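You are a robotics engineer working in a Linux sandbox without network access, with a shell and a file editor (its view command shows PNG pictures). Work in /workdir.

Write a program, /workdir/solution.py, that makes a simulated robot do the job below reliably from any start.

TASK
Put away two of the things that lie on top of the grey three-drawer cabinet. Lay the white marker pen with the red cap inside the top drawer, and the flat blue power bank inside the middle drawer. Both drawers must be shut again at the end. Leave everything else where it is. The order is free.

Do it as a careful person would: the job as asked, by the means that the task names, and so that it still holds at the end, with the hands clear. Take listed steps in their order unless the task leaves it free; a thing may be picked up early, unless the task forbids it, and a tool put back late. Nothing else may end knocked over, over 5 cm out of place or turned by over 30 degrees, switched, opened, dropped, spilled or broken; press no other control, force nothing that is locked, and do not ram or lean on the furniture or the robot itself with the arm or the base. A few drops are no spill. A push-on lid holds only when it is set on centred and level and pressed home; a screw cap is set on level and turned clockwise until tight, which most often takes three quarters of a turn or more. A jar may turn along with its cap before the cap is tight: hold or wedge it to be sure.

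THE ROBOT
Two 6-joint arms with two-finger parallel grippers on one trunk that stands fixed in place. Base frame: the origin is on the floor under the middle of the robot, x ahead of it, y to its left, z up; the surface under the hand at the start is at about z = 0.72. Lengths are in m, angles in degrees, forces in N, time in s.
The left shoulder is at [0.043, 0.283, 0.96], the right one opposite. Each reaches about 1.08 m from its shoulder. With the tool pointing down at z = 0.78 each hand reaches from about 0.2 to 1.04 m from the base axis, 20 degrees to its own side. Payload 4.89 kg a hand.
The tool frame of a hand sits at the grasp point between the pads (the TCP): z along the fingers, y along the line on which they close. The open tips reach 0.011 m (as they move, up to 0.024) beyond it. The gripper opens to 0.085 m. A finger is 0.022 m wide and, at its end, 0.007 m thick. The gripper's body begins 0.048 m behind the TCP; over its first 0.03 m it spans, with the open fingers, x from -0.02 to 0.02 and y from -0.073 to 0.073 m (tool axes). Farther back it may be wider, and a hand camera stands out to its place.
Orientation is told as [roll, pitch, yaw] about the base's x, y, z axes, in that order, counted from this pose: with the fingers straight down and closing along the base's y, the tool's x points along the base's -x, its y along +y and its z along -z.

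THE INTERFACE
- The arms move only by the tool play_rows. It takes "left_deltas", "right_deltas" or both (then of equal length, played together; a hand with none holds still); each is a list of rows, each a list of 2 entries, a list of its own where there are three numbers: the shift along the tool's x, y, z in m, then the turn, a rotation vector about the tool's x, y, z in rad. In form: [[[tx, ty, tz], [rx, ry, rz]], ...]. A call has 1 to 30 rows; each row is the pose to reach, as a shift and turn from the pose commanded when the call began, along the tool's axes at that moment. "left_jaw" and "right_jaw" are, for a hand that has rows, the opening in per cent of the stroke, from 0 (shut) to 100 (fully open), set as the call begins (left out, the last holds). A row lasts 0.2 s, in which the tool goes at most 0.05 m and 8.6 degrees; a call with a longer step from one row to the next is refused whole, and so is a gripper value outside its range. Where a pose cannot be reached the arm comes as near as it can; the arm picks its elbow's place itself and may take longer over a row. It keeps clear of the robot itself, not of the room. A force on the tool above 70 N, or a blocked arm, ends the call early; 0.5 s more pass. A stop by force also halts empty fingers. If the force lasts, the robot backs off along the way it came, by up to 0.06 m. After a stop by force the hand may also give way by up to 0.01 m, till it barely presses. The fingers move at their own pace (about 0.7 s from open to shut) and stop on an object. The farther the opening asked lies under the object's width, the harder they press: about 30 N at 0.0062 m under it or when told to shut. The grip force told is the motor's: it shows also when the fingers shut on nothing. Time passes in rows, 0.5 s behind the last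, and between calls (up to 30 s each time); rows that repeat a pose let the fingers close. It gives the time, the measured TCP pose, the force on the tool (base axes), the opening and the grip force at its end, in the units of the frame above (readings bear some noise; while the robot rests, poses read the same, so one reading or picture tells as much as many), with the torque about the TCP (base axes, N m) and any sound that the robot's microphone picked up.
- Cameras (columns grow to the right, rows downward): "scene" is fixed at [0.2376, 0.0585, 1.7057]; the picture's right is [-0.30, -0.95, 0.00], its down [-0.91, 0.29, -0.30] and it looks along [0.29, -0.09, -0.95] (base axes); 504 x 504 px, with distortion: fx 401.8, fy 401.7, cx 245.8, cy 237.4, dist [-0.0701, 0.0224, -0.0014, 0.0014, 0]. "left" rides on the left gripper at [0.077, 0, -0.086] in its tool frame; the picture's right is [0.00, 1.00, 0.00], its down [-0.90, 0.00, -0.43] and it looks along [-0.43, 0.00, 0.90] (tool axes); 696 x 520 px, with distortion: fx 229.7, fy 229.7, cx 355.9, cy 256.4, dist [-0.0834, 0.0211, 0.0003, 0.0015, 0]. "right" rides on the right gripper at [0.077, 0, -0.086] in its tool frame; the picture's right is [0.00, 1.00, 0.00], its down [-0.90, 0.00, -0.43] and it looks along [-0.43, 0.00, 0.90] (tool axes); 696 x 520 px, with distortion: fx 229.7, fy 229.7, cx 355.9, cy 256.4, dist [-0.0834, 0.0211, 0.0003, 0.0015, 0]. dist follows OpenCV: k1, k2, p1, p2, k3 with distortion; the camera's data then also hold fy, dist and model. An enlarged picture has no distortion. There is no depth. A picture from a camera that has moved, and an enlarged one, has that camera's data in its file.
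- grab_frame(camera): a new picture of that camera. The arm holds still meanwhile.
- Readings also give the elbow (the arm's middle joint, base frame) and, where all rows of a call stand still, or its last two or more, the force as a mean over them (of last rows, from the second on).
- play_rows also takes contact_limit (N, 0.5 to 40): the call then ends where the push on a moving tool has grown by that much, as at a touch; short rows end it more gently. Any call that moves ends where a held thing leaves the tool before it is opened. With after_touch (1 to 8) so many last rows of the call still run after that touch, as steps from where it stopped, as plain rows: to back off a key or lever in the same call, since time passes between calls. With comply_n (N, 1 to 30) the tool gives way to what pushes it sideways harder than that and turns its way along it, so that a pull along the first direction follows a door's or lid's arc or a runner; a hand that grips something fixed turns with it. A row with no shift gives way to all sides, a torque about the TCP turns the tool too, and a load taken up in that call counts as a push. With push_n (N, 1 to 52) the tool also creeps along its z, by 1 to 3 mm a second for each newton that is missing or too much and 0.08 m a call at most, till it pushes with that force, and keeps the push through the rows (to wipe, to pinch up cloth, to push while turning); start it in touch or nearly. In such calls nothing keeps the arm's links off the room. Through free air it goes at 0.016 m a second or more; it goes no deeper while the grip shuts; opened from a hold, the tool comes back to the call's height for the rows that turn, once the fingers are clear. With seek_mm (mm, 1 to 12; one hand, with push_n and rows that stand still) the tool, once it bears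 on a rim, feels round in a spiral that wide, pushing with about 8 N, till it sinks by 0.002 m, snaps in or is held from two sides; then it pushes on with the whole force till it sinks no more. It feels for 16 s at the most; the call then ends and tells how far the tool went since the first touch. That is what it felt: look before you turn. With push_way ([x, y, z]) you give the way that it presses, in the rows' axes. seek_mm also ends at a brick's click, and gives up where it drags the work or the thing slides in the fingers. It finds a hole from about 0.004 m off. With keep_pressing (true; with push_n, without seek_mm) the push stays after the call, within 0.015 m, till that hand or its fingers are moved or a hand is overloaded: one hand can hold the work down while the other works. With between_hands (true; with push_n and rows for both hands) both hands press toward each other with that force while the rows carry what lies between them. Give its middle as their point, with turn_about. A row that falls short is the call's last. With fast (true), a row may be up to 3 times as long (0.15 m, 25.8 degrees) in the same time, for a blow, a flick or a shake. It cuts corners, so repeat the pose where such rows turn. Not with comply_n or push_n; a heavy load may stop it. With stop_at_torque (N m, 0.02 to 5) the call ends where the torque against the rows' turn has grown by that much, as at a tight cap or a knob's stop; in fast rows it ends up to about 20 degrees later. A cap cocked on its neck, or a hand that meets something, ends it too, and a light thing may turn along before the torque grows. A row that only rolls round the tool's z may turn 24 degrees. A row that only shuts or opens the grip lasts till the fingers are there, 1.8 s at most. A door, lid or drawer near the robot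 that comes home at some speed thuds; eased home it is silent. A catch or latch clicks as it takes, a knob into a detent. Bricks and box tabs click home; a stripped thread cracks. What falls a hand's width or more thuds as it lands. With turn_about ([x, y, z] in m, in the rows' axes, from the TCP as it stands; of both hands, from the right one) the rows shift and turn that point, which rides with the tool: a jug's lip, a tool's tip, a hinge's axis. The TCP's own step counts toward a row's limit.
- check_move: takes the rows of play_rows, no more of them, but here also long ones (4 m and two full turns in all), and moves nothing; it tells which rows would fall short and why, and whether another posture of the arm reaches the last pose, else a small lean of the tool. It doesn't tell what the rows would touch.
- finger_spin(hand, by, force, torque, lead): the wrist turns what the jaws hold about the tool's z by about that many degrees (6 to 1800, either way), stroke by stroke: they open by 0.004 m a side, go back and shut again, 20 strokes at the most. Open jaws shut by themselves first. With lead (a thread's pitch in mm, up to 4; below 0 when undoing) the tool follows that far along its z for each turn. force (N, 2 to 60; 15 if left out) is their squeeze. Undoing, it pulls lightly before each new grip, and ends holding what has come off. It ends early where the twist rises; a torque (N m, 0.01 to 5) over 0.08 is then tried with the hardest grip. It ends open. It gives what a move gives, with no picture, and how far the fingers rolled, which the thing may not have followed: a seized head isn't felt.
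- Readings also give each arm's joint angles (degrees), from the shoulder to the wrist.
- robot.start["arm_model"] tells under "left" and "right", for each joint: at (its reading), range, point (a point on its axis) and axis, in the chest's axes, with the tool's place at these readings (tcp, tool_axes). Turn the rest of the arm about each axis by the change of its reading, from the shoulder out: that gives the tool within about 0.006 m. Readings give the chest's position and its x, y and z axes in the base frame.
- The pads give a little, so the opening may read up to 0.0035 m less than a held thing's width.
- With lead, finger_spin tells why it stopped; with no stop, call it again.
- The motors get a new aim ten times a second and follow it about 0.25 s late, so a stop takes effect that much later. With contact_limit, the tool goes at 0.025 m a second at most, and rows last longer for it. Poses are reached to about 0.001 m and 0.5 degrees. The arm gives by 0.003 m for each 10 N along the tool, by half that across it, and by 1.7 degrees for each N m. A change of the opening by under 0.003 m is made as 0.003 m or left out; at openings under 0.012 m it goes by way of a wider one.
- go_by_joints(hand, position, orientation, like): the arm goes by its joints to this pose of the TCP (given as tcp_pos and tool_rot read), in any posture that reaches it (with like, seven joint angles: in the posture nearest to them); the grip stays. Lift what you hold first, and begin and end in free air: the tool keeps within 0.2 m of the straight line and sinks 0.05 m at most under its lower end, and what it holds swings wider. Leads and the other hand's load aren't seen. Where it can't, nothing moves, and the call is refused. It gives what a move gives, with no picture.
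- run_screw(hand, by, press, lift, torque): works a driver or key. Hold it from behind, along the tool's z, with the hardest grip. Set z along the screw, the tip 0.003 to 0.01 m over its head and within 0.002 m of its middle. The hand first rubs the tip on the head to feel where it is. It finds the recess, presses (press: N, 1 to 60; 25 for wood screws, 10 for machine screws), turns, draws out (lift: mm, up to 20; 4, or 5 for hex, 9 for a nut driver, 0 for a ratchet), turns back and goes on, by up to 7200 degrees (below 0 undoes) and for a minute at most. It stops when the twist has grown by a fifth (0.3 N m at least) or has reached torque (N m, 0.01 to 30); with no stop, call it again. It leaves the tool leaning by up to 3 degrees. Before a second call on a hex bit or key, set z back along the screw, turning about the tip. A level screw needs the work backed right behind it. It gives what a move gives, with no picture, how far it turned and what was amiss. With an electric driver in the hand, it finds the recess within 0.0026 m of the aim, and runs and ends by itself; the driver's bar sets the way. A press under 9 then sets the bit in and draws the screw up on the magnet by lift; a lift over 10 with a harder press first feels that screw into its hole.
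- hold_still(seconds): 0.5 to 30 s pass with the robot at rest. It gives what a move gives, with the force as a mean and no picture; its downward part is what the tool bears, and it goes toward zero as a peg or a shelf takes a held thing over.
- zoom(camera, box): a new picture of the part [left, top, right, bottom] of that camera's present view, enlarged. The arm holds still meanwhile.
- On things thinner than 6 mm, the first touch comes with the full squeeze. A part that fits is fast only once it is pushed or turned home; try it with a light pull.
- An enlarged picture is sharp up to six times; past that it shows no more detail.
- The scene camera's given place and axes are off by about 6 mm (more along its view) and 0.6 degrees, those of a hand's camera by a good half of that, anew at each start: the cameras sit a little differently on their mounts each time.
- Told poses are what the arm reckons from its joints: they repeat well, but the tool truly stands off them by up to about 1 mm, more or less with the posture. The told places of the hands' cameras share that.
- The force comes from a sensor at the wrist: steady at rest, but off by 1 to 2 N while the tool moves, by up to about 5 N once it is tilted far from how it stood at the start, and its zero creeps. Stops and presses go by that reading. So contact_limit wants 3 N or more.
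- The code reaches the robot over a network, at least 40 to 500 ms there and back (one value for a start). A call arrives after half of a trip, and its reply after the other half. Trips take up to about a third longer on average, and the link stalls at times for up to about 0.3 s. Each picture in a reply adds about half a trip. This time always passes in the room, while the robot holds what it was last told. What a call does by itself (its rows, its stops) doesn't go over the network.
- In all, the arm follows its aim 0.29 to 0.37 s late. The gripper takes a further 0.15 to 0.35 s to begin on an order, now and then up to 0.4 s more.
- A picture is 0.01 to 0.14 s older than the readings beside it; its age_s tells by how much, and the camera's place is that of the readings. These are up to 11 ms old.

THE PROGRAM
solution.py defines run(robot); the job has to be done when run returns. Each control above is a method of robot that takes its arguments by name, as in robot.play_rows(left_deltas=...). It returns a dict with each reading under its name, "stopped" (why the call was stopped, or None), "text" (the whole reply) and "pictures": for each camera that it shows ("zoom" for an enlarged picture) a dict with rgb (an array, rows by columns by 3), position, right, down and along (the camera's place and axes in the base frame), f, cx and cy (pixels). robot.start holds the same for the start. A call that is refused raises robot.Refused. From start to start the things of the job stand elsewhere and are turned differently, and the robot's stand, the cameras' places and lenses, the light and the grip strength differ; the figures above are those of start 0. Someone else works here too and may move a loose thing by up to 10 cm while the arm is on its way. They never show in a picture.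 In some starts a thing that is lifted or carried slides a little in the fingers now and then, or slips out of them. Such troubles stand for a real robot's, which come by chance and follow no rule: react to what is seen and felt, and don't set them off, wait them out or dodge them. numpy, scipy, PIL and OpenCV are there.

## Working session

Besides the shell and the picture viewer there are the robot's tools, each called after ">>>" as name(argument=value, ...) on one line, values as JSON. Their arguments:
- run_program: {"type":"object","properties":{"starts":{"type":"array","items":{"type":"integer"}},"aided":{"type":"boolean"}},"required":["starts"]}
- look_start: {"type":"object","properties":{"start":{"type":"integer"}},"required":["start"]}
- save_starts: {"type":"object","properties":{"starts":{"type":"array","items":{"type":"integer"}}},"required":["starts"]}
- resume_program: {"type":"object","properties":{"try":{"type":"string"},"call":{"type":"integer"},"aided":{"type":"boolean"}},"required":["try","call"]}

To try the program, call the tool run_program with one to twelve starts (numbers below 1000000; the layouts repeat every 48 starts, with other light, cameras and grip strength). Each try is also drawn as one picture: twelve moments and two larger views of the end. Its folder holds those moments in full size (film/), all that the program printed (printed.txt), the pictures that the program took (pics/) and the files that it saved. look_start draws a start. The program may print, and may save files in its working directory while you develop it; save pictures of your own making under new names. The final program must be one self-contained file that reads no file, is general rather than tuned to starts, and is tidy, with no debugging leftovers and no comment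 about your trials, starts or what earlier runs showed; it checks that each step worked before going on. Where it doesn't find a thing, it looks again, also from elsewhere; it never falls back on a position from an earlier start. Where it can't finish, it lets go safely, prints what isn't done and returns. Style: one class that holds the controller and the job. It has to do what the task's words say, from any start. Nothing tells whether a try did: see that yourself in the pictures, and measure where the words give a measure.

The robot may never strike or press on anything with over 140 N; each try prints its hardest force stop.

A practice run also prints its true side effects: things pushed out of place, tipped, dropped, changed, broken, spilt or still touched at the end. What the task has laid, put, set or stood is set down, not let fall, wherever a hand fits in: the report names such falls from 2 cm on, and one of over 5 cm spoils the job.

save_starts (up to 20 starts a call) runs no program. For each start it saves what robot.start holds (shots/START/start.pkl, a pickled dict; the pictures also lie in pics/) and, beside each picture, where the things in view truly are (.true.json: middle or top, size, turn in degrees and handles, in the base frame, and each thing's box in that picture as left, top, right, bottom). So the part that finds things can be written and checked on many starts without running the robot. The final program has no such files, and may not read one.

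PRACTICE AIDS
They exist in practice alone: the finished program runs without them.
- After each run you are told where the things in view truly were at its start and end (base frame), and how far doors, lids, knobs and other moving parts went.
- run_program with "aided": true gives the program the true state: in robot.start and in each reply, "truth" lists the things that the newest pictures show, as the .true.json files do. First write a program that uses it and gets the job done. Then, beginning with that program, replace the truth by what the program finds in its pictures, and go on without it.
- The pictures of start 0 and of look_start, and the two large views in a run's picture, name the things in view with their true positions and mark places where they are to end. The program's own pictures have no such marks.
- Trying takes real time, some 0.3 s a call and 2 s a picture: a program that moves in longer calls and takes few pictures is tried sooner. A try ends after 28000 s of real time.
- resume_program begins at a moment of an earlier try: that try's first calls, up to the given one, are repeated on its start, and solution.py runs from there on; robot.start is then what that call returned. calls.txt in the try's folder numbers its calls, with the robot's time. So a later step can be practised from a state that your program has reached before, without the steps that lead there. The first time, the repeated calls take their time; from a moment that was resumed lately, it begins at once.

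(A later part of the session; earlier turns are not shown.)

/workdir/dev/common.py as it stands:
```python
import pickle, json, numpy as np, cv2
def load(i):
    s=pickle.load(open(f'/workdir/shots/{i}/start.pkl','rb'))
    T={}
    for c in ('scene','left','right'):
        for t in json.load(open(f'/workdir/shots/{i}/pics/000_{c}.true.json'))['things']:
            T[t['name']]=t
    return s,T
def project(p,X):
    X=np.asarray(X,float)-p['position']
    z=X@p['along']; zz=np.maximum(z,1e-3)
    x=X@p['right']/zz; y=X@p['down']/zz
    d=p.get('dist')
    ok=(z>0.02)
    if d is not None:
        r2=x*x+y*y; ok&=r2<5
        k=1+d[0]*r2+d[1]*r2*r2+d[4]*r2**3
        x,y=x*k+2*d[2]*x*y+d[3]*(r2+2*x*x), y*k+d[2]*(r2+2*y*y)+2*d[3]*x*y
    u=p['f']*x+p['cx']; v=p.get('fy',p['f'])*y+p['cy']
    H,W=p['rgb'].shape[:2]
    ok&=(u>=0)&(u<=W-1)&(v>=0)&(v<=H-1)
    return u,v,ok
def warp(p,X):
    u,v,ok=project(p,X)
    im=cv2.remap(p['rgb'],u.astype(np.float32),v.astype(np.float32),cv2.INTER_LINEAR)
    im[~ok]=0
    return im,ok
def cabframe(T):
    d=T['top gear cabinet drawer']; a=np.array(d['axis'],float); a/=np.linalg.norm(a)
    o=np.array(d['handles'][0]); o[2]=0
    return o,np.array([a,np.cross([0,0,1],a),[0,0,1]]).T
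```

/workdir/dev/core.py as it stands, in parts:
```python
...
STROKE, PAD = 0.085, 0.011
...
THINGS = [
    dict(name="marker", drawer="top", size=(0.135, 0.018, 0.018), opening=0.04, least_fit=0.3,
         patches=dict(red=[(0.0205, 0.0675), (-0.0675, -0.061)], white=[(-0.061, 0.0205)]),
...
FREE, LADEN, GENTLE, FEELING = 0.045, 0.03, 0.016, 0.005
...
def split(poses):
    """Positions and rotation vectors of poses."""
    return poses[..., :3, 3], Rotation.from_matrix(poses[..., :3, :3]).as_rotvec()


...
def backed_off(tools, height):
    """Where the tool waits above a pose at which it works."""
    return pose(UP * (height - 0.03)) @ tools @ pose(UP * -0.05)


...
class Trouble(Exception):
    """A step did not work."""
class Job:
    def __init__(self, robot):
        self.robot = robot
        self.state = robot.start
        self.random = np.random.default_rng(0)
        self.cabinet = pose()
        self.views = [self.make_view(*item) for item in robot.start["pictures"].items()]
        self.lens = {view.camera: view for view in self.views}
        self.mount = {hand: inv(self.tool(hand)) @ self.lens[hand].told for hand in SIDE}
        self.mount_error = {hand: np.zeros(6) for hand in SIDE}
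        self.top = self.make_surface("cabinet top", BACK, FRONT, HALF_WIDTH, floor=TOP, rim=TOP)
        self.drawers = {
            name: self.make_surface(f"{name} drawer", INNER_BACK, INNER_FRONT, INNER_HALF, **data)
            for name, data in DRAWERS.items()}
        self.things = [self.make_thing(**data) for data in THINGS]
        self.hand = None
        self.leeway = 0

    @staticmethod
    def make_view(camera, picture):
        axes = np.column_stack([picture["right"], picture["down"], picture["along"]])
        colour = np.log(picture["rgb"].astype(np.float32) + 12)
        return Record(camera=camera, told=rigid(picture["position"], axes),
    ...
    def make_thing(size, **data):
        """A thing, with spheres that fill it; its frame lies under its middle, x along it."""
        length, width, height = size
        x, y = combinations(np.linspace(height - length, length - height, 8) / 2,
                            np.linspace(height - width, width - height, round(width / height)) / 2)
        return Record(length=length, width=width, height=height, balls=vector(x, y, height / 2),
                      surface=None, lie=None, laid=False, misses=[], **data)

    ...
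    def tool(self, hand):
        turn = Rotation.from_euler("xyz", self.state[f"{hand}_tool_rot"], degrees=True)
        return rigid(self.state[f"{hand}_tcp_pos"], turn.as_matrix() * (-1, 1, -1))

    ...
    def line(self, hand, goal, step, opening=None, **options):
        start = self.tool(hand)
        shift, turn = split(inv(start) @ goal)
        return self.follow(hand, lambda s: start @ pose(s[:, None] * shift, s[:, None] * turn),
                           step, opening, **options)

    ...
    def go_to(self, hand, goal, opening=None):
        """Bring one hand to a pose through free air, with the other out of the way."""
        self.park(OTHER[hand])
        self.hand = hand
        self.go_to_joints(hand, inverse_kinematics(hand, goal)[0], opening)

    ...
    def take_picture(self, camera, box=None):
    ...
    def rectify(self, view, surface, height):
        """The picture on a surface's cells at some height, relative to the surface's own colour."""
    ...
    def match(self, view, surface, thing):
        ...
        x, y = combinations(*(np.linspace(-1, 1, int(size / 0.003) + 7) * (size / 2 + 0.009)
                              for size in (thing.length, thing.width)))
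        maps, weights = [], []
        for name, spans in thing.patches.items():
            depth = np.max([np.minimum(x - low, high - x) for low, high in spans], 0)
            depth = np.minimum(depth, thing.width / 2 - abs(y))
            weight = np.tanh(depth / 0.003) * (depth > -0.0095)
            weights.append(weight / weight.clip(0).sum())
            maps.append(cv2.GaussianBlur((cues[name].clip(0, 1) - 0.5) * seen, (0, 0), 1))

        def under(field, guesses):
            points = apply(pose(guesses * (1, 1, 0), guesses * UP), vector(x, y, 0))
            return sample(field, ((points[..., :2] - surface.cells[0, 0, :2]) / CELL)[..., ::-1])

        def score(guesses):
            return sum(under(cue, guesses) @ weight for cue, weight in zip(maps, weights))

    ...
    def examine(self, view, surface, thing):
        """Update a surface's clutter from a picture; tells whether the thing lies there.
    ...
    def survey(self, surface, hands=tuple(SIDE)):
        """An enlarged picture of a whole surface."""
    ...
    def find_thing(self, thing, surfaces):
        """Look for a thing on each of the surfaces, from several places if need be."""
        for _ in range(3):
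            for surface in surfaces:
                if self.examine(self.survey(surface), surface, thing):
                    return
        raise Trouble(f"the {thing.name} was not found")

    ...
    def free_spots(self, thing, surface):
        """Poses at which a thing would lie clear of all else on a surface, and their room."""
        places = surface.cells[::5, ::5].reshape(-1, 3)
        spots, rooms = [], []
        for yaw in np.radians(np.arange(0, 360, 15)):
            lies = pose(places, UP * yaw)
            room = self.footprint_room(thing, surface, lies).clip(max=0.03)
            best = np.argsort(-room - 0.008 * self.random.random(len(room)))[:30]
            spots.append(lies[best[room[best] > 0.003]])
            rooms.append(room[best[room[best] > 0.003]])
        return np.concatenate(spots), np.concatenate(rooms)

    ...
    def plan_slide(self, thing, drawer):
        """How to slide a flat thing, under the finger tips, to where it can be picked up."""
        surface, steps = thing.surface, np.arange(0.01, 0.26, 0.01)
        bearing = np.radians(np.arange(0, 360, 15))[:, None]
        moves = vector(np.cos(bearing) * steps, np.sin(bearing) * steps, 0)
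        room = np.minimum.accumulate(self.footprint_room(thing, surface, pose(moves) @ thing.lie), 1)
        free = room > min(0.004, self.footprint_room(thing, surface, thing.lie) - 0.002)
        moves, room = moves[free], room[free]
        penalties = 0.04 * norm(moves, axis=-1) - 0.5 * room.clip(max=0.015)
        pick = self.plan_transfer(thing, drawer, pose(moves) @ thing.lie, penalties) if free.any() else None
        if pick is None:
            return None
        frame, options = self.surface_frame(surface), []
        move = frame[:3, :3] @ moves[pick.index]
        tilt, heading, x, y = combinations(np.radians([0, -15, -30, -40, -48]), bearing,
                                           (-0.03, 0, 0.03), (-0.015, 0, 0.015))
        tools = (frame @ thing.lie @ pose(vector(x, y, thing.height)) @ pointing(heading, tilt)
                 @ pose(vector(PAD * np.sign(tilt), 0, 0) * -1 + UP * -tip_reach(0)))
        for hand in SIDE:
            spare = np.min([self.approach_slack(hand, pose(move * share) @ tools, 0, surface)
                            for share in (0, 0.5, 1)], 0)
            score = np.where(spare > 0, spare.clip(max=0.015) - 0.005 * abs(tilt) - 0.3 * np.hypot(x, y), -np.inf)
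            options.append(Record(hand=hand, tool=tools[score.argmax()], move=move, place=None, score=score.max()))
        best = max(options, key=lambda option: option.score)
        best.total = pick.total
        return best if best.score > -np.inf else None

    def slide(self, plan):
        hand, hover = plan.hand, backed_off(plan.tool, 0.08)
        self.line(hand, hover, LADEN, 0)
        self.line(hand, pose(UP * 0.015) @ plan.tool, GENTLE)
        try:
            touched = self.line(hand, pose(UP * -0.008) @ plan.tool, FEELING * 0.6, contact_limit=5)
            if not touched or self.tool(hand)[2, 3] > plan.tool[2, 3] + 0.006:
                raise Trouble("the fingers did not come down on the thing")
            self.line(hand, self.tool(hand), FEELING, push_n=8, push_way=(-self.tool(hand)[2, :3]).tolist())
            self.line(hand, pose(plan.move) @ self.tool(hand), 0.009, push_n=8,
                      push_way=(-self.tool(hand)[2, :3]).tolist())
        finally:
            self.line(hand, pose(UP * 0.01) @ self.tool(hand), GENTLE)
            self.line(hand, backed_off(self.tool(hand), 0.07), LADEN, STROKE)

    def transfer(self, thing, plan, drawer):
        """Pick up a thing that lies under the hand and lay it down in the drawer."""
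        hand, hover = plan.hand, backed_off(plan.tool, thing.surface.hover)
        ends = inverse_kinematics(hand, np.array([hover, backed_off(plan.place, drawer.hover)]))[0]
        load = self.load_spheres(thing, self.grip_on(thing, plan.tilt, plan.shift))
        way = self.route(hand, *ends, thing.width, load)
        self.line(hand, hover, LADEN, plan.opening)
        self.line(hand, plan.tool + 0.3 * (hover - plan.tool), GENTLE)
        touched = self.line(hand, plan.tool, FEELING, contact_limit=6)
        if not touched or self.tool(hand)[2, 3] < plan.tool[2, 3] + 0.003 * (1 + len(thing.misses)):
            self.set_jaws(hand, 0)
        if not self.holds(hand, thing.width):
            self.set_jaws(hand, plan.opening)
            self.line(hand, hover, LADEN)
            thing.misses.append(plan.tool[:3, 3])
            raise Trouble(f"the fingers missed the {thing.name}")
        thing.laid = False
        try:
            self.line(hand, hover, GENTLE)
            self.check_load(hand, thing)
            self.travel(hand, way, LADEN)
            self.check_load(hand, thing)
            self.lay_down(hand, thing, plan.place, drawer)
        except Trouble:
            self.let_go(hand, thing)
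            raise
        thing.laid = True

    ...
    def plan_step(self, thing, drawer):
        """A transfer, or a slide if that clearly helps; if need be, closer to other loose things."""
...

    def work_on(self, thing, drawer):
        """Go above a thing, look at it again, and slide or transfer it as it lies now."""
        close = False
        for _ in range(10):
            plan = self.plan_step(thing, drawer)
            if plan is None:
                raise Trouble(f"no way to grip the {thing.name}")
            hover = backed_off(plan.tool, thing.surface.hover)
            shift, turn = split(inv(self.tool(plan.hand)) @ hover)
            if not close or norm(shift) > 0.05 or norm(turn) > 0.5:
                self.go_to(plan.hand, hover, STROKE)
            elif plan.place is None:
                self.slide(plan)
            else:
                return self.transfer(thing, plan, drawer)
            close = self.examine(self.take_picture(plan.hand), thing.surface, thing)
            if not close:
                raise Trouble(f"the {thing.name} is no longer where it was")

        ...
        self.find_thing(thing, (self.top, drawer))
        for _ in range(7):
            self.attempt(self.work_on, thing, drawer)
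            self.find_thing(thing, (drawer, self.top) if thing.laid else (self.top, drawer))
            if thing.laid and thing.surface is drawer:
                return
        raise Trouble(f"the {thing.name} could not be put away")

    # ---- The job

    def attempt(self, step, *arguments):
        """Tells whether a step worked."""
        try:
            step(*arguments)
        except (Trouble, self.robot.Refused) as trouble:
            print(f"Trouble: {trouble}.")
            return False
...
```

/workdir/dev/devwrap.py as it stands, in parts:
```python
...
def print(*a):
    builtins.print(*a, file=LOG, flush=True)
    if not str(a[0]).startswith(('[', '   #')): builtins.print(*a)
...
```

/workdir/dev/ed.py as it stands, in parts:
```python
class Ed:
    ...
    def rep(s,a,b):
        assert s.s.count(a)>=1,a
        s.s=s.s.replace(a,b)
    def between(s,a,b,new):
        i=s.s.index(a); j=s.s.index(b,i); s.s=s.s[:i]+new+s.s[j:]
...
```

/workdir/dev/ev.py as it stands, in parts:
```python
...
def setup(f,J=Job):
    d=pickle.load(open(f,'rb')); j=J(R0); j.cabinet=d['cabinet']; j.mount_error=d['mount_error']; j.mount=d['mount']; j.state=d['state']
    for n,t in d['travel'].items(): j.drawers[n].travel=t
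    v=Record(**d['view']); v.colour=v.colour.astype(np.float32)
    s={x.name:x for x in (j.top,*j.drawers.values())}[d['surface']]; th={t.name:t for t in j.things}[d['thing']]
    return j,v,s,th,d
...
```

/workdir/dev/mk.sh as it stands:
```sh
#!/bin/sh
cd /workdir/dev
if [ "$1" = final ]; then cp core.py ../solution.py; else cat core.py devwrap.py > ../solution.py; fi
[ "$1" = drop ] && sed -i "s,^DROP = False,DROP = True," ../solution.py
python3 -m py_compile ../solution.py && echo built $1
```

View /workdir/dev/m.png

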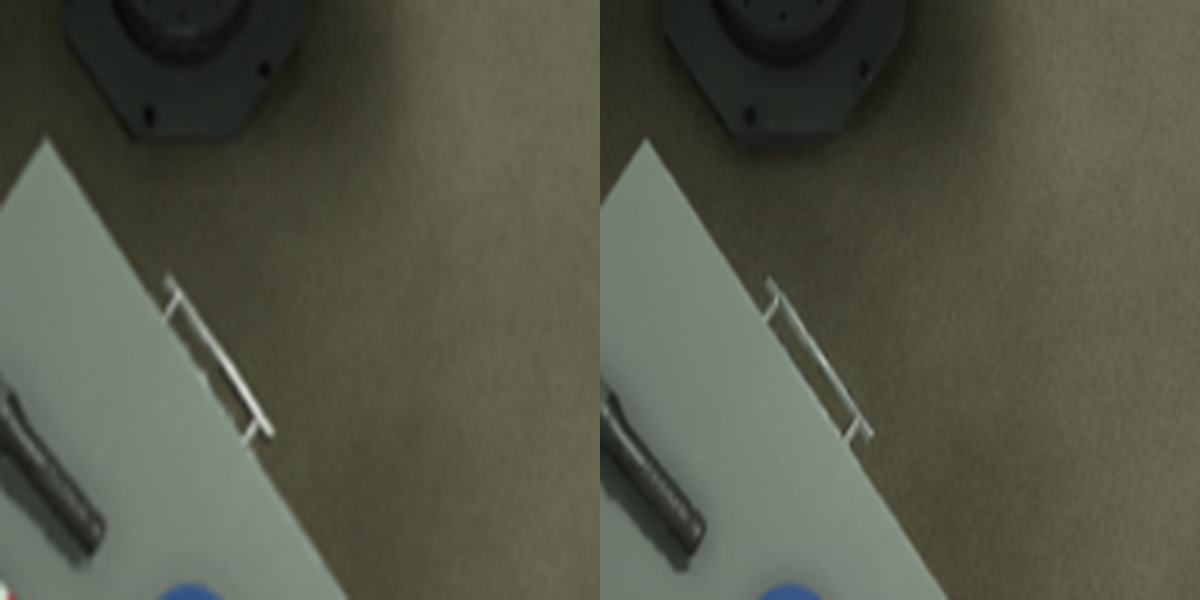

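```bash
cd /workdir && printf 'def run(robot):\n    robot.hold_still(seconds=0.5)\n' > solution.py; for s in 591 593 599 607; do tail -1 runs/009_start$s/calls.txt; done
```

```text
200 489.5 s play_rows
203 531.7 s play_rows
164 400.4 s play_rows
179 424.1 s play_rows
```

>>> resume_program(try="009_start591", call=200, aided=true)

```text
start 591: the program ran to its end; ended at 491 s after 1 calls; force stops 0; side effects: battery was pushed out of place; marker was dropped, not set down; power bank was dropped, not set down; marker pen was let fall 10 cm into its place; power bank was let fall 14 cm into its place; picture: runs/010_start591/film.png
truly, at the start (base frame, m): top gear cabinet drawer middle [0.767, -0.13, 0.606], slid to 0.0 (shut 0.0, open 0.455); marker pen middle [0.75, -0.237, 0.729], turned -118.0 degrees; middle gear cabinet drawer middle [0.763, -0.127, 0.408], slid to 0.0 (shut 0.0, open 0.455); power bank middle [0.991, -0.128, 0.728], turned 180.0 degrees; torch middle [0.691, -0.155, 0.742], turned -129.0 degrees; highlighter middle [0.89, -0.316, 0.728], turned -107.0 degrees; masking tape middle [0.825, 0.001, 0.732], turned -136.0 degrees
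truly, at the end (base frame, m): 
truly, parts that move: top gear cabinet drawer slides from 0 (shut) to 455 (open) mm: 0 at the start, 0 to 343.4 on the way, -0 at the end; middle gear cabinet drawer slides from 0 (shut) to 455 (open) mm: 0 at the start, 0 to 424.8 on the way, 97.4 at the end; bottom gear cabinet drawer slides from 0 (shut) to 455 (open) mm: 0 at the start, 0 to 0 on the way, 0 at the end
```

```bash
cd /workdir && cat > solution.py <<'E'
def run(robot):
    print(robot.start.get('truth'))
    for c in ('left','scene'):
        r=robot.grab_frame(camera=c)
        print(c, r.get('truth'))
        print(r['text'][:1500])
E
```

```text
(no output)
```

>>> resume_program(try="009_start591", call=198, aided=true)

```text
start 591: the program ran to its end; ended at 482 s after 2 calls; force stops 0; side effects: battery was pushed out of place; marker was dropped, not set down; power bank was dropped, not set down; marker pen was let fall 10 cm into its place; power bank was let fall 14 cm into its place; picture: runs/011_start591/film.png
truly, at the start (base frame, m): top gear cabinet drawer middle [0.767, -0.13, 0.606], slid to 0.0 (shut 0.0, open 0.455); marker pen middle [0.75, -0.237, 0.729], turned -118.0 degrees; middle gear cabinet drawer middle [0.763, -0.127, 0.408], slid to 0.0 (shut 0.0, open 0.455); power bank middle [0.991, -0.128, 0.728], turned 180.0 degrees; torch middle [0.691, -0.155, 0.742], turned -129.0 degrees; highlighter middle [0.89, -0.316, 0.728], turned -107.0 degrees; masking tape middle [0.825, 0.001, 0.732], turned -136.0 degrees
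truly, at the end (base frame, m): top gear cabinet drawer middle [0.767, -0.13, 0.606], slid to -0.0 (shut 0.0, open 0.455); middle gear cabinet drawer middle [0.763, -0.127, 0.408], slid to -0.0 (shut 0.0, open 0.455); masking tape middle [0.825, 0.001, 0.732], turned -136.0 degrees; torch middle [0.691, -0.155, 0.742], turned -129.0 degrees; bottom gear cabinet drawer middle [0.763, -0.126, 0.145], slid to 0.0 (shut 0.0, open 0.455)
truly, parts that move: top gear cabinet drawer slides from 0 (shut) to 455 (open) mm: 0 at the start, 0 to 343.4 on the way, -0 at the end; middle gear cabinet drawer slides from 0 (shut) to 455 (open) mm: 0 at the start, 0 to 424.8 on the way, -0 at the end; bottom gear cabinet drawer slides from 0 (shut) to 455 (open) mm: 0 at the start, 0 to 0 on the way, 0 at the end
[]
left []
taken
scene []
taken
```

```bash
cd /workdir && cat > solution.py <<'E'
def run(robot):
    r=robot.grab_frame(camera='scene')
    r=robot.zoom(camera='scene',box=[150,120,400,370])
    r=robot.grab_frame(camera='left')
    print(r.get('truth'))
E
```

```text
(no output)
```

>>> resume_program(try="009_start591", call=200, aided=true)

```text
start 591: the program ran to its end; ended at 490 s after 3 calls; force stops 0; side effects: battery was pushed out of place; marker was dropped, not set down; power bank was dropped, not set down; marker pen was let fall 10 cm into its place; power bank was let fall 14 cm into its place; picture: runs/012_start591/film.png
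truly, at the start (base frame, m): top gear cabinet drawer middle [0.767, -0.13, 0.606], slid to 0.0 (shut 0.0, open 0.455); marker pen middle [0.75, -0.237, 0.729], turned -118.0 degrees; middle gear cabinet drawer middle [0.763, -0.127, 0.408], slid to 0.0 (shut 0.0, open 0.455); power bank middle [0.991, -0.128, 0.728], turned 180.0 degrees; torch middle [0.691, -0.155, 0.742], turned -129.0 degrees; highlighter middle [0.89, -0.316, 0.728], turned -107.0 degrees; masking tape middle [0.825, 0.001, 0.732], turned -136.0 degrees
truly, at the end (base frame, m): top gear cabinet drawer middle [0.767, -0.13, 0.606], slid to -0.0 (shut 0.0, open 0.455); middle gear cabinet drawer middle [0.763, -0.127, 0.408], slid to -0.0 (shut 0.0, open 0.455)
truly, parts that move: top gear cabinet drawer slides from 0 (shut) to 455 (open) mm: 0 at the start, 0 to 0 on the way, -0 at the end; middle gear cabinet drawer slides from 0 (shut) to 455 (open) mm: 0 at the start, 0 to 0 on the way, -0 at the end
[{'name': 'top gear cabinet drawer', 'centre': [0.767, -0.13, 0.606], 'handles': [[0.599, 0.038, 0.623]], 'moves': 'slides', 'axis': [-0.71, 0.71, 0.0], 'now': -0.0, 'shut_open': [0.0, 0.455]}, {'name': 'middle gear cabinet drawer', 'centre': [0.763, -0.127, 0.408], 'handles': [[0.599, 0.038, 0.441]], 'moves': 'slides', 'axis': [-0.71, 0.71, 0.0], 'now': -0.0, 'shut_open': [0.0, 0.455]}]
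```

```bash
cd /workdir/runs && for s in 591 593 599 607 596 603 604 606 608 611; do echo == $s; grep -E "TRANSFER|DROP at|Trouble" 009_start$s/log.txt | python3 -c "
import sys,re,numpy as np
out=[]
for l in sys.stdin:
    v=[np.array(x.split(),float) for x in re.findall(r'\[([-\d\. ]+)\]',l)]
    if 'TRANSFER' in l: out.append(f'T(z{v[0][2]:.2f} d={1e3*np.linalg.norm((v[0]-v[1])[:2]):.0f})')
    elif 'DROP at' in l: out.append(f'DROP(h={v[0][2]:.2f})')
    elif 'TESTDROP' not in l: out.append(l[9:30].strip())
print(' '.join(out))"; done
```

```text
== 591
T(z0.75 d=386) DROP(h=0.15) T(z0.61 d=29) T(z0.74 d=457) DROP(h=0.20) T(z0.38 d=18)
== 593
T(z0.75 d=292) DROP(h=0.15) T(z0.61 d=26) T(z0.74 d=376) DROP(h=0.20) T(z0.38 d=54)
== 599
T(z0.75 d=439) DROP(h=0.16) T(z0.61 d=104) T(z0.74 d=646) DROP(h=0.20) T(z0.38 d=25)
== 607
T(z0.75 d=444) DROP(h=0.15) T(z0.61 d=124) T(z0.74 d=562) DROP(h=0.19) T(z0.38 d=42)
== 596
T(z0.75 d=371) DROP(h=0.15) T(z0.61 d=187) stopped in row 8 (lef T(z0.61 d=117) T(z0.74 d=615) DROP(h=0.20) T(z0.38 d=191)
== 603
T(z0.75 d=299) DROP(h=0.15) T(z0.61 d=135) T(z0.74 d=470) DROP(h=0.20) the fingers did not c the fingers did not c T(z0.38 d=152)
== 604
T(z0.75 d=479) DROP(h=0.15) T(z0.61 d=115) the fingers missed th T(z0.61 d=226) T(z0.74 d=570) DROP(h=0.20) T(z0.38 d=74)
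== 606
T(z0.75 d=359) DROP(h=0.16) T(z0.61 d=26) T(z0.74 d=552) DROP(h=0.20) T(z0.38 d=92)
== 608
T(z0.75 d=380) DROP(h=0.16) T(z0.61 d=94) the fingers missed th T(z0.61 d=55) T(z0.74 d=546) DROP(h=0.20) T(z0.39 d=154)
== 611
T(z0.75 d=437) DROP(h=0.15) T(z0.61 d=128) T(z0.74 d=505) DROP(h=0.20) T(z0.38 d=150)
```

```bash
cd /workdir/dev && ./mk.sh final && cat ev.py && cat > rows.py <<'E'
import sys,pickle,numpy as np,cv2
from ev import setup
rows=[]
for spec in sys.argv[2:]:
    d,ks=spec.split(':'); row=[]
    for k in ks.split(','):
        job,view,surf,thing=setup(f'/workdir/runs/{d}/e{int(k):02d}.pkl')[:4]
        c,seen=job.rectify(view,surf,0.004)
        im=(np.exp(c)*170).clip(0,255).astype(np.uint8)*seen[...,None]
        im=cv2.resize(im,None,fx=float(sys.argv[1]),fy=float(sys.argv[1]))
        cv2.putText(im,d[-3:]+' e'+k,(3,14),0,.5,(255,255,0),1); row.append(im)
    rows.append(np.hstack(row))
W=max(r.shape[1] for r in rows)
cv2.imwrite('m.png',np.vstack([np.pad(r,((0,0),(0,W-r.shape[1]),(0,0))) for r in rows])[...,::-1])
E
```

```text
built final
import sys,pickle,glob,json
from core import *
import core
from common import load
np.set_printoptions(precision=3,suppress=True,linewidth=200)
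class R0:
    start=load(0)[0]
def setup(f,J=Job):
    d=pickle.load(open(f,'rb')); j=J(R0); j.cabinet=d['cabinet']; j.mount_error=d['mount_error']; j.mount=d['mount']; j.state=d['state']
    for n,t in d['travel'].items(): j.drawers[n].travel=t
    v=Record(**d['view']); v.colour=v.colour.astype(np.float32)
    s={x.name:x for x in (j.top,*j.drawers.values())}[d['surface']]; th={t.name:t for t in j.things}[d['thing']]
    return j,v,s,th,d
def tile(f,sc=1.5):
    j,v,s,th,d=setup(f)
    col,seen=j.rectify(v,s,.004); ok=j.examine(v,s,th)
    im=(np.exp(col)*140).clip(0,255).astype(np.uint8); im[~seen]//=3
    im=cv2.resize(im,None,fx=sc,fy=sc,interpolation=cv2.INTER_LINEAR)
    def cont(m,c):
        m=cv2.resize(m.astype(np.uint8),im.shape[1::-1],interpolation=cv2.INTER_NEAREST)
        cv2.drawContours(im,cv2.findContours(m,cv2.RETR_LIST,cv2.CHAIN_APPROX_NONE)[0],-1,c,1)
    for (fld,h),c in zip(s.layers[::-1],[(255,255,0),(255,0,255),(0,255,255)]): cont((fld<0)&seen,c)
    if ok:
        c=apply(th.lie,np.array([(-1,-1,0),(1,-1,0),(1,1,0),(-1,1,0)])*(th.length/2,th.width/2,0))
        cv2.polylines(im,[(((c[:,:2]-s.cells[0,0,:2])/CELL+.5)[:,::-1]*sc*16).astype(np.int32)],True,(0,255,0),1,cv2.LINE_AA,4)
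    out=np.zeros((int(276*sc)+2,int(230*sc)+2,3),np.uint8); out[:im.shape[0],:im.shape[1]]=im
    cv2.putText(out,f.split('/')[-2][-9:]+f[-7:-4]+' '+th.name[:3],(2,12),0,.45,(255,255,255),1)
    return out
def montage(ts,cols,fn='m.png'):
    while len(ts)%cols: ts.append(ts[0]*0)
    cv2.imwrite(fn,np.vstack([np.hstack(ts[i:i+cols]) for i in range(0,len(ts),cols)])[...,::-1])
if __name__=='__main__':
    montage([tile(f,float(sys.argv[2])) for f in sys.argv[3:]],int(sys.argv[1]))
```

```bash
cd /workdir/dev && rm rows.py; R=/workdir/runs/009_start; python3 ev.py 6 1.1 ${R}591/e07.pkl ${R}591/e13.pkl ${R}591/e17.pkl ${R}596/e15.pkl ${R}596/e19.pkl ${R}596/e27.pkl ${R}604/e15.pkl ${R}604/e21.pkl ${R}604/e28.pkl ${R}607/e08.pkl ${R}607/e15.pkl ${R}607/e17.pkl ${R}608/e10.pkl ${R}608/e16.pkl ${R}608/e20.pkl ${R}600/e00.pkl ${R}600/e04.pkl ${R}600/e06.pkl
```

```text
(no output)
```

View /workdir/dev/m.png

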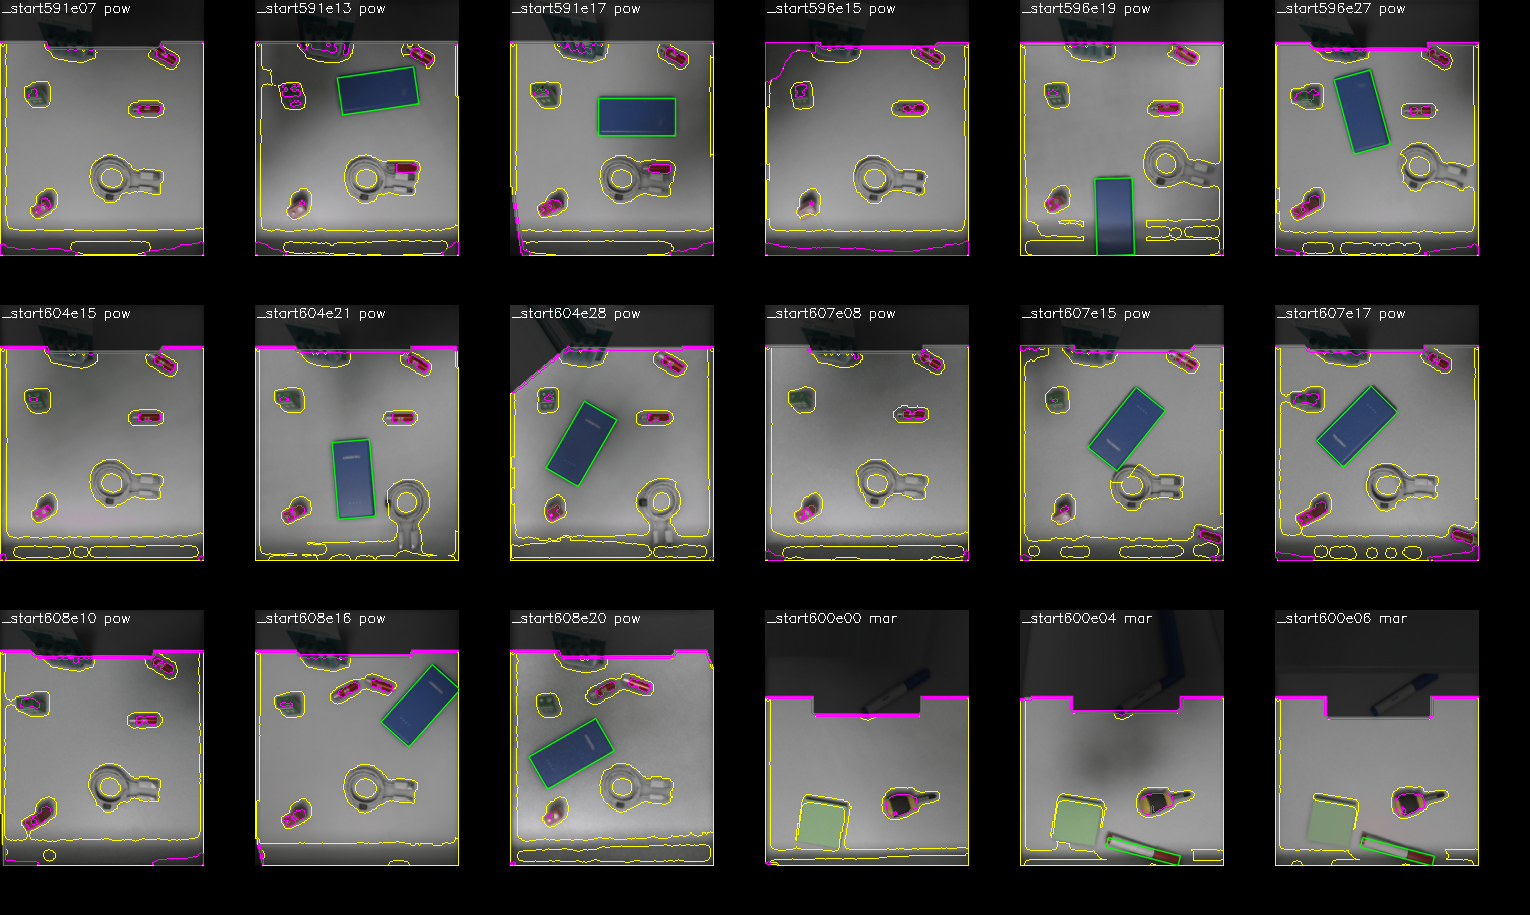

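```bash
cd /workdir/dev && export OMP_NUM_THREADS=1 OPENBLAS_NUM_THREADS=1; R=/workdir/runs/009_start; python3 ev.py 4 1.5 ${R}594/e01.pkl ${R}594/e03.pkl ${R}594/e04.pkl ${R}594/e05.pkl; cat ms.py
```

```text
from ev import *
from multiprocessing import Pool
def one(f):
    j,v,s,th,dd=setup(f); out=[]
    for th in j.things:
        if s is not j.top and s is not j.drawers[th.drawer]: continue
        lie,fit=j.match(v,s,th); F=j.surface_frame(s); err=None
        c=[t for t in v.truth or [] if t['name']=={'marker':'marker pen'}.get(th.name,th.name) and abs(t['centre'][2]-F[2,3])<.03]
        if s is j.drawers['top']: c=[t for t in c if norm((inv(F)@np.r_[t['centre'],1])[:2]-(-.383,.048))>.02]
        if c and lie is not None:
            W=F@lie; t=min(c,key=lambda t:norm(t['centre']-W[:3,3])); a=t['yaw']+(90 if th.slides else 0)-np.degrees(split(W)[1][2])
            err=np.r_[1e3*(inv(W)@np.r_[t['centre'],1])[:2],(a+90)%180-90]
        out.append((f[-16:-4],th.name,s.name,fit,bool(c),err))
    return out
if __name__=='__main__':
  with Pool(2) as p: R=sum(p.map(one,sorted(glob.glob(f'../runs/{sys.argv[1]}_start*/e*.pkl'))),[])
  for n in('marker','power bank'):
    pos=sorted([r for r in R if r[1]==n and r[4]],key=lambda r:r[3]); neg=sorted([r for r in R if r[1]==n and not r[4]],key=lambda r:-r[3])
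    print(n,len(pos),len(neg),'median pos',np.median([r[3] for r in pos]))
    for r in pos[:9]: print('  pos',r[0],r[2],f'{r[3]:.2f}',r[5])
    for r in neg[:5]: print('  neg',r[0],r[2],f'{r[3]:.2f}')
    lim=[t['least_fit'] for t in THINGS if t['name']==n][0]; ok=[r for r in pos if r[3]>lim]
    E=np.array([r[5] for r in ok]); print('  rms',np.sqrt((E**2).mean(0)))
    for r in ok:
        if abs(r[5][:2]).max()>6 or abs(r[5][2])>3: print('  big',r[0],r[2],f'{r[3]:.2f}',r[5])
```

View /workdir/dev/m.png

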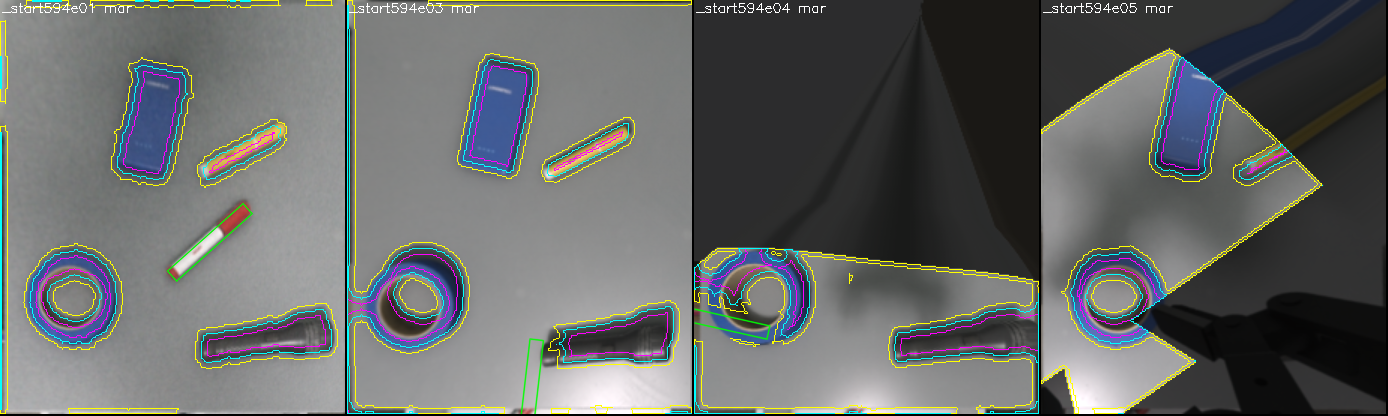

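```bash
cd /workdir/dev && export OMP_NUM_THREADS=1 OPENBLAS_NUM_THREADS=1; cat > p.py <<'E'
from ed import Ed
with Ed('core.py') as e:
    e.rep("maps.append(cv2.GaussianBlur((cues[name].clip(0, 1) - 0.5) * seen, (0, 0), 1))",
          "maps.append(cv2.GaussianBlur((cues[name].clip(0, 1) - 0.5) * seen, (0, 0), 1) * seen)")
    e.rep("least_fit=0.3","least_fit=0.4")
    e.rep("surface=None, lie=None, laid=False, misses=[], **data)","surface=None, lie=None, laid=False, fell_at=None, misses=[], **data)")
    e.rep("""        places = surface.cells[::5, ::5].reshape(-1, 3)
""","""        places = surface.cells[::5, ::5].reshape(-1, 3)
        if thing.fell_at is not None:
            places = places[norm(places - thing.fell_at, axis=-1) > 0.06]
""")
    e.rep("np.arange(0.01, 0.26, 0.01)","np.arange(0.02, 0.26, 0.01)")
    e.between("    def work_on(self","    # ---- The job",'''    def go_above(self, thing, drawer):
        """Bring a hand above a thing and look at it again; gives the plan for it as it lies now."""
        plan = self.plan_step(thing, drawer)
        for looks_left in (2, 1, 0):
            self.go_to(plan.hand, plan.hover, STROKE)
            if not looks_left:
                break
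            if not self.examine(self.take_picture(plan.hand), thing.surface, thing):
                raise Trouble(f"the {thing.name} is no longer where it was")
            plan = self.plan_step(thing, drawer)
            shift, turn = split(inv(self.tool(plan.hand)) @ plan.hover)
            if norm(shift) < 0.05 and norm(turn) < 0.5:
                break
        return plan

    def work_on(self, thing, drawer):
        """Transfer a thing to the drawer, after sliding it within reach if need be."""
        for _ in range(3):
            plan = self.go_above(thing, drawer)
            if plan.place is not None:
                return self.transfer(thing, plan, drawer)
            self.slide(plan)
            if not self.examine(self.take_picture(plan.hand), thing.surface, thing):
                raise Trouble(f"the {thing.name} is not where it was slid to")

    def put_away(self, thing, drawer):
        """Bring a thing into its open drawer, and see that it lies there.

        One that has slipped and fallen into the drawer is taken up again and laid on a fresh spot.
        """
        self.examine(self.survey(drawer), drawer, thing)
        self.find_thing(thing, (self.top, drawer))
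        for _ in range(7):
            if thing.surface is drawer and thing.fell_at is None:
                thing.fell_at = thing.lie[:3, 3]
            self.attempt(self.work_on, thing, drawer)
            self.find_thing(thing, (drawer, self.top) if thing.laid else (self.top, drawer))
            if thing.laid and thing.surface is drawer:
                return
        raise Trouble(f"the {thing.name} could not be put away")

''')
    e.rep("""        self.leeway = 0
        return plan
""","""        self.leeway = 0
        if plan is None:
            raise Trouble(f"no way to grip the {thing.name}")
        plan.hover = backed_off(plan.tool, thing.surface.hover)
        return plan
""")
    e.rep("hand, hover = plan.hand, backed_off(plan.tool, thing.surface.hover)","hand, hover = plan.hand, plan.hover")
    e.rep("hand, hover = plan.hand, backed_off(plan.tool, 0.08)\n        self.line(hand, hover, LADEN, 0)","hand = plan.hand\n        self.line(hand, plan.hover, LADEN, 0)")
    e.rep("        thing.laid = False\n        try:","        thing.laid, thing.fell_at = False, None\n        try:")
E
python3 p.py; cat ed.py; time python3 ms.py '00[6789]'
```

```text
class Ed:
    def __init__(s,f): s.f=f; s.s=open(f).read()
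    def rep(s,a,b):
        assert s.s.count(a)>=1,a
        s.s=s.s.replace(a,b)
    def between(s,a,b,new):
        i=s.s.index(a); j=s.s.index(b,i); s.s=s.s[:i]+new+s.s[j:]
    def __enter__(s): return s
    def __exit__(s,t,*a):
        if t is None: open(s.f,'w').write(s.s)
marker 204 246 median pos 0.762631286521665
  pos start599/e05 top drawer 0.54 [ 0.422  4.245 -1.424]
  pos start594/e10 top drawer 0.56 [ 1.006  2.526 -2.028]
  pos start506/e02 cabinet top 0.57 [-3.777 -2.797 -0.413]
  pos start506/e04 cabinet top 0.58 [-3.46  -2.822 -0.07 ]
  pos start506/e06 cabinet top 0.58 [-3.46  -2.822 -0.07 ]
  pos start596/e05 top drawer 0.63 [ 5.4   -1.036 -1.759]
  pos start594/e11 top drawer 0.63 [-0.138  3.518 -2.372]
  pos start549/e01 cabinet top 0.63 [-3.814 -1.659  0.292]
  pos start539/e04 cabinet top 0.64 [-3.699  0.112 -0.935]
  neg start594/e03 cabinet top 0.13
  neg start594/e04 cabinet top 0.08
  neg 6_start0/e01 top drawer 0.00
  neg 6_start0/e06 cabinet top 0.00
  neg 6_start0/e07 cabinet top 0.00
  rms [2.731 3.07  1.729]
  big start596/e13 top drawer 0.65 [ 8.946 -1.262 -1.118]
  big start540/e01 cabinet top 0.68 [ 10.561 -11.989   0.189]
  big start600/e85 top drawer 0.70 [ 0.752  4.069 -5.459]
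  big start600/e81 top drawer 0.71 [ 1.017  3.526 -5.115]
  big start600/e91 top drawer 0.71 [ 0.66   2.988 -4.599]
  big start600/e14 top drawer 0.72 [ 0.408  4.071 -4.943]
  big start600/e89 top drawer 0.72 [-0.286  4.765 -4.255]
  big start600/e12 top drawer 0.73 [-1.585  4.342 -4.084]
  big start600/e93 top drawer 0.73 [-0.047  4.658 -4.943]
  big start600/e04 top drawer 0.73 [-1.618  4.028 -4.599]
  big start600/e83 top drawer 0.73 [-0.363  3.966 -4.599]
  big start603/e05 top drawer 0.73 [ 2.819  5.997 -3.571]
  big start600/e08 top drawer 0.73 [-0.164  4.398 -4.599]
  big start600/e87 top drawer 0.73 [-0.437  4.256 -4.599]
  big start600/e79 top drawer 0.73 [ 1.452  4.738 -4.599]
  big start600/e10 top drawer 0.74 [-0.57   4.61  -4.084]
  big start600/e16 top drawer 0.74 [-1.509  4.052 -4.084]
  big start600/e06 top drawer 0.74 [-0.594  4.757 -4.255]
  big start600/e77 top drawer 0.76 [-3.275  0.704 -3.194]
  big start538/e03 top drawer 0.77 [ 3.24  -6.108  1.925]
  big start539/e01 cabinet top 0.80 [ 6.013 18.417  0.784]
  big start608/e05 top drawer 0.80 [-0.351  2.556 -3.999]
power bank 601 108 median pos 0.951140448055833
  pos 6_start9/e02 cabinet top 0.00 None
  pos start494/e02 cabinet top 0.00 None
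  pos start505/e02 cabinet top 0.00 None
  pos start509/e02 cabinet top 0.00 None
  pos start538/e02 cabinet top 0.00 None
  pos start596/e02 cabinet top 0.00 None
  pos start536/e02 cabinet top 0.01 [322.095 -76.179 -33.777]
  pos start575/e02 cabinet top 0.04 [ 178.814 -233.557   22.982]
  pos start496/e02 cabinet top 0.05 [27.986 15.391 20.495]
  neg start534/e17 middle drawer 0.97
  neg start534/e20 middle drawer 0.97
  neg start534/e11 middle drawer 0.97
  neg start591/e17 middle drawer 0.97
  neg start534/e15 middle drawer 0.97
  rms [2.37  2.181 0.684]
  big start599/e02 cabinet top 0.65 [ 1.783 -4.866 -4.331]
  big start606/e02 cabinet top 0.66 [-6.397 -0.721  1.68 ]
  big start483/e19 cabinet top 0.66 [-4.636  4.059 -3.908]
  big start539/e02 cabinet top 0.74 [-7.082  2.421 -2.528]
  big start541/e02 cabinet top 0.79 [-6.619  4.024 -3.26 ]
  big start539/e04 cabinet top 0.85 [6.971 3.687 5.925]
  big start532/e02 cabinet top 0.87 [-3.965 -7.515  6.232]
  big start540/e07 cabinet top 0.91 [-5.553 14.255  1.517]
  big start536/e07 cabinet top 0.92 [ 6.122 -1.31  -0.137]
  big start540/e01 cabinet top 0.93 [ -2.451 -12.658   0.627]
  big start600/e76 middle drawer 0.94 [-6.318  5.016  1.009]
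  big start531/e07 cabinet top 0.94 [1.859 7.225 0.177]
  big start600/e52 middle drawer 0.94 [-6.1    3.817  0.806]
  big start538/e07 cabinet top 0.95 [ 0.498 -6.64   0.128]
  big start538/e09 cabinet top 0.95 [-1.971 -7.021  0.268]
  big start534/e05 cabinet top 0.96 [8.349 1.301 0.258]
  big start534/e01 cabinet top 0.96 [7.198 0.849 0.258]
  big start539/e01 cabinet top 0.96 [-23.631  -7.777  -0.122]
  big start531/e11 middle drawer 0.96 [-0.86   6.505 -0.431]
  big start539/e07 cabinet top 0.96 [-19.004  19.351  -0.466]
real	2m48.202s
user	5m13.994s
sys	0m16.395s
```

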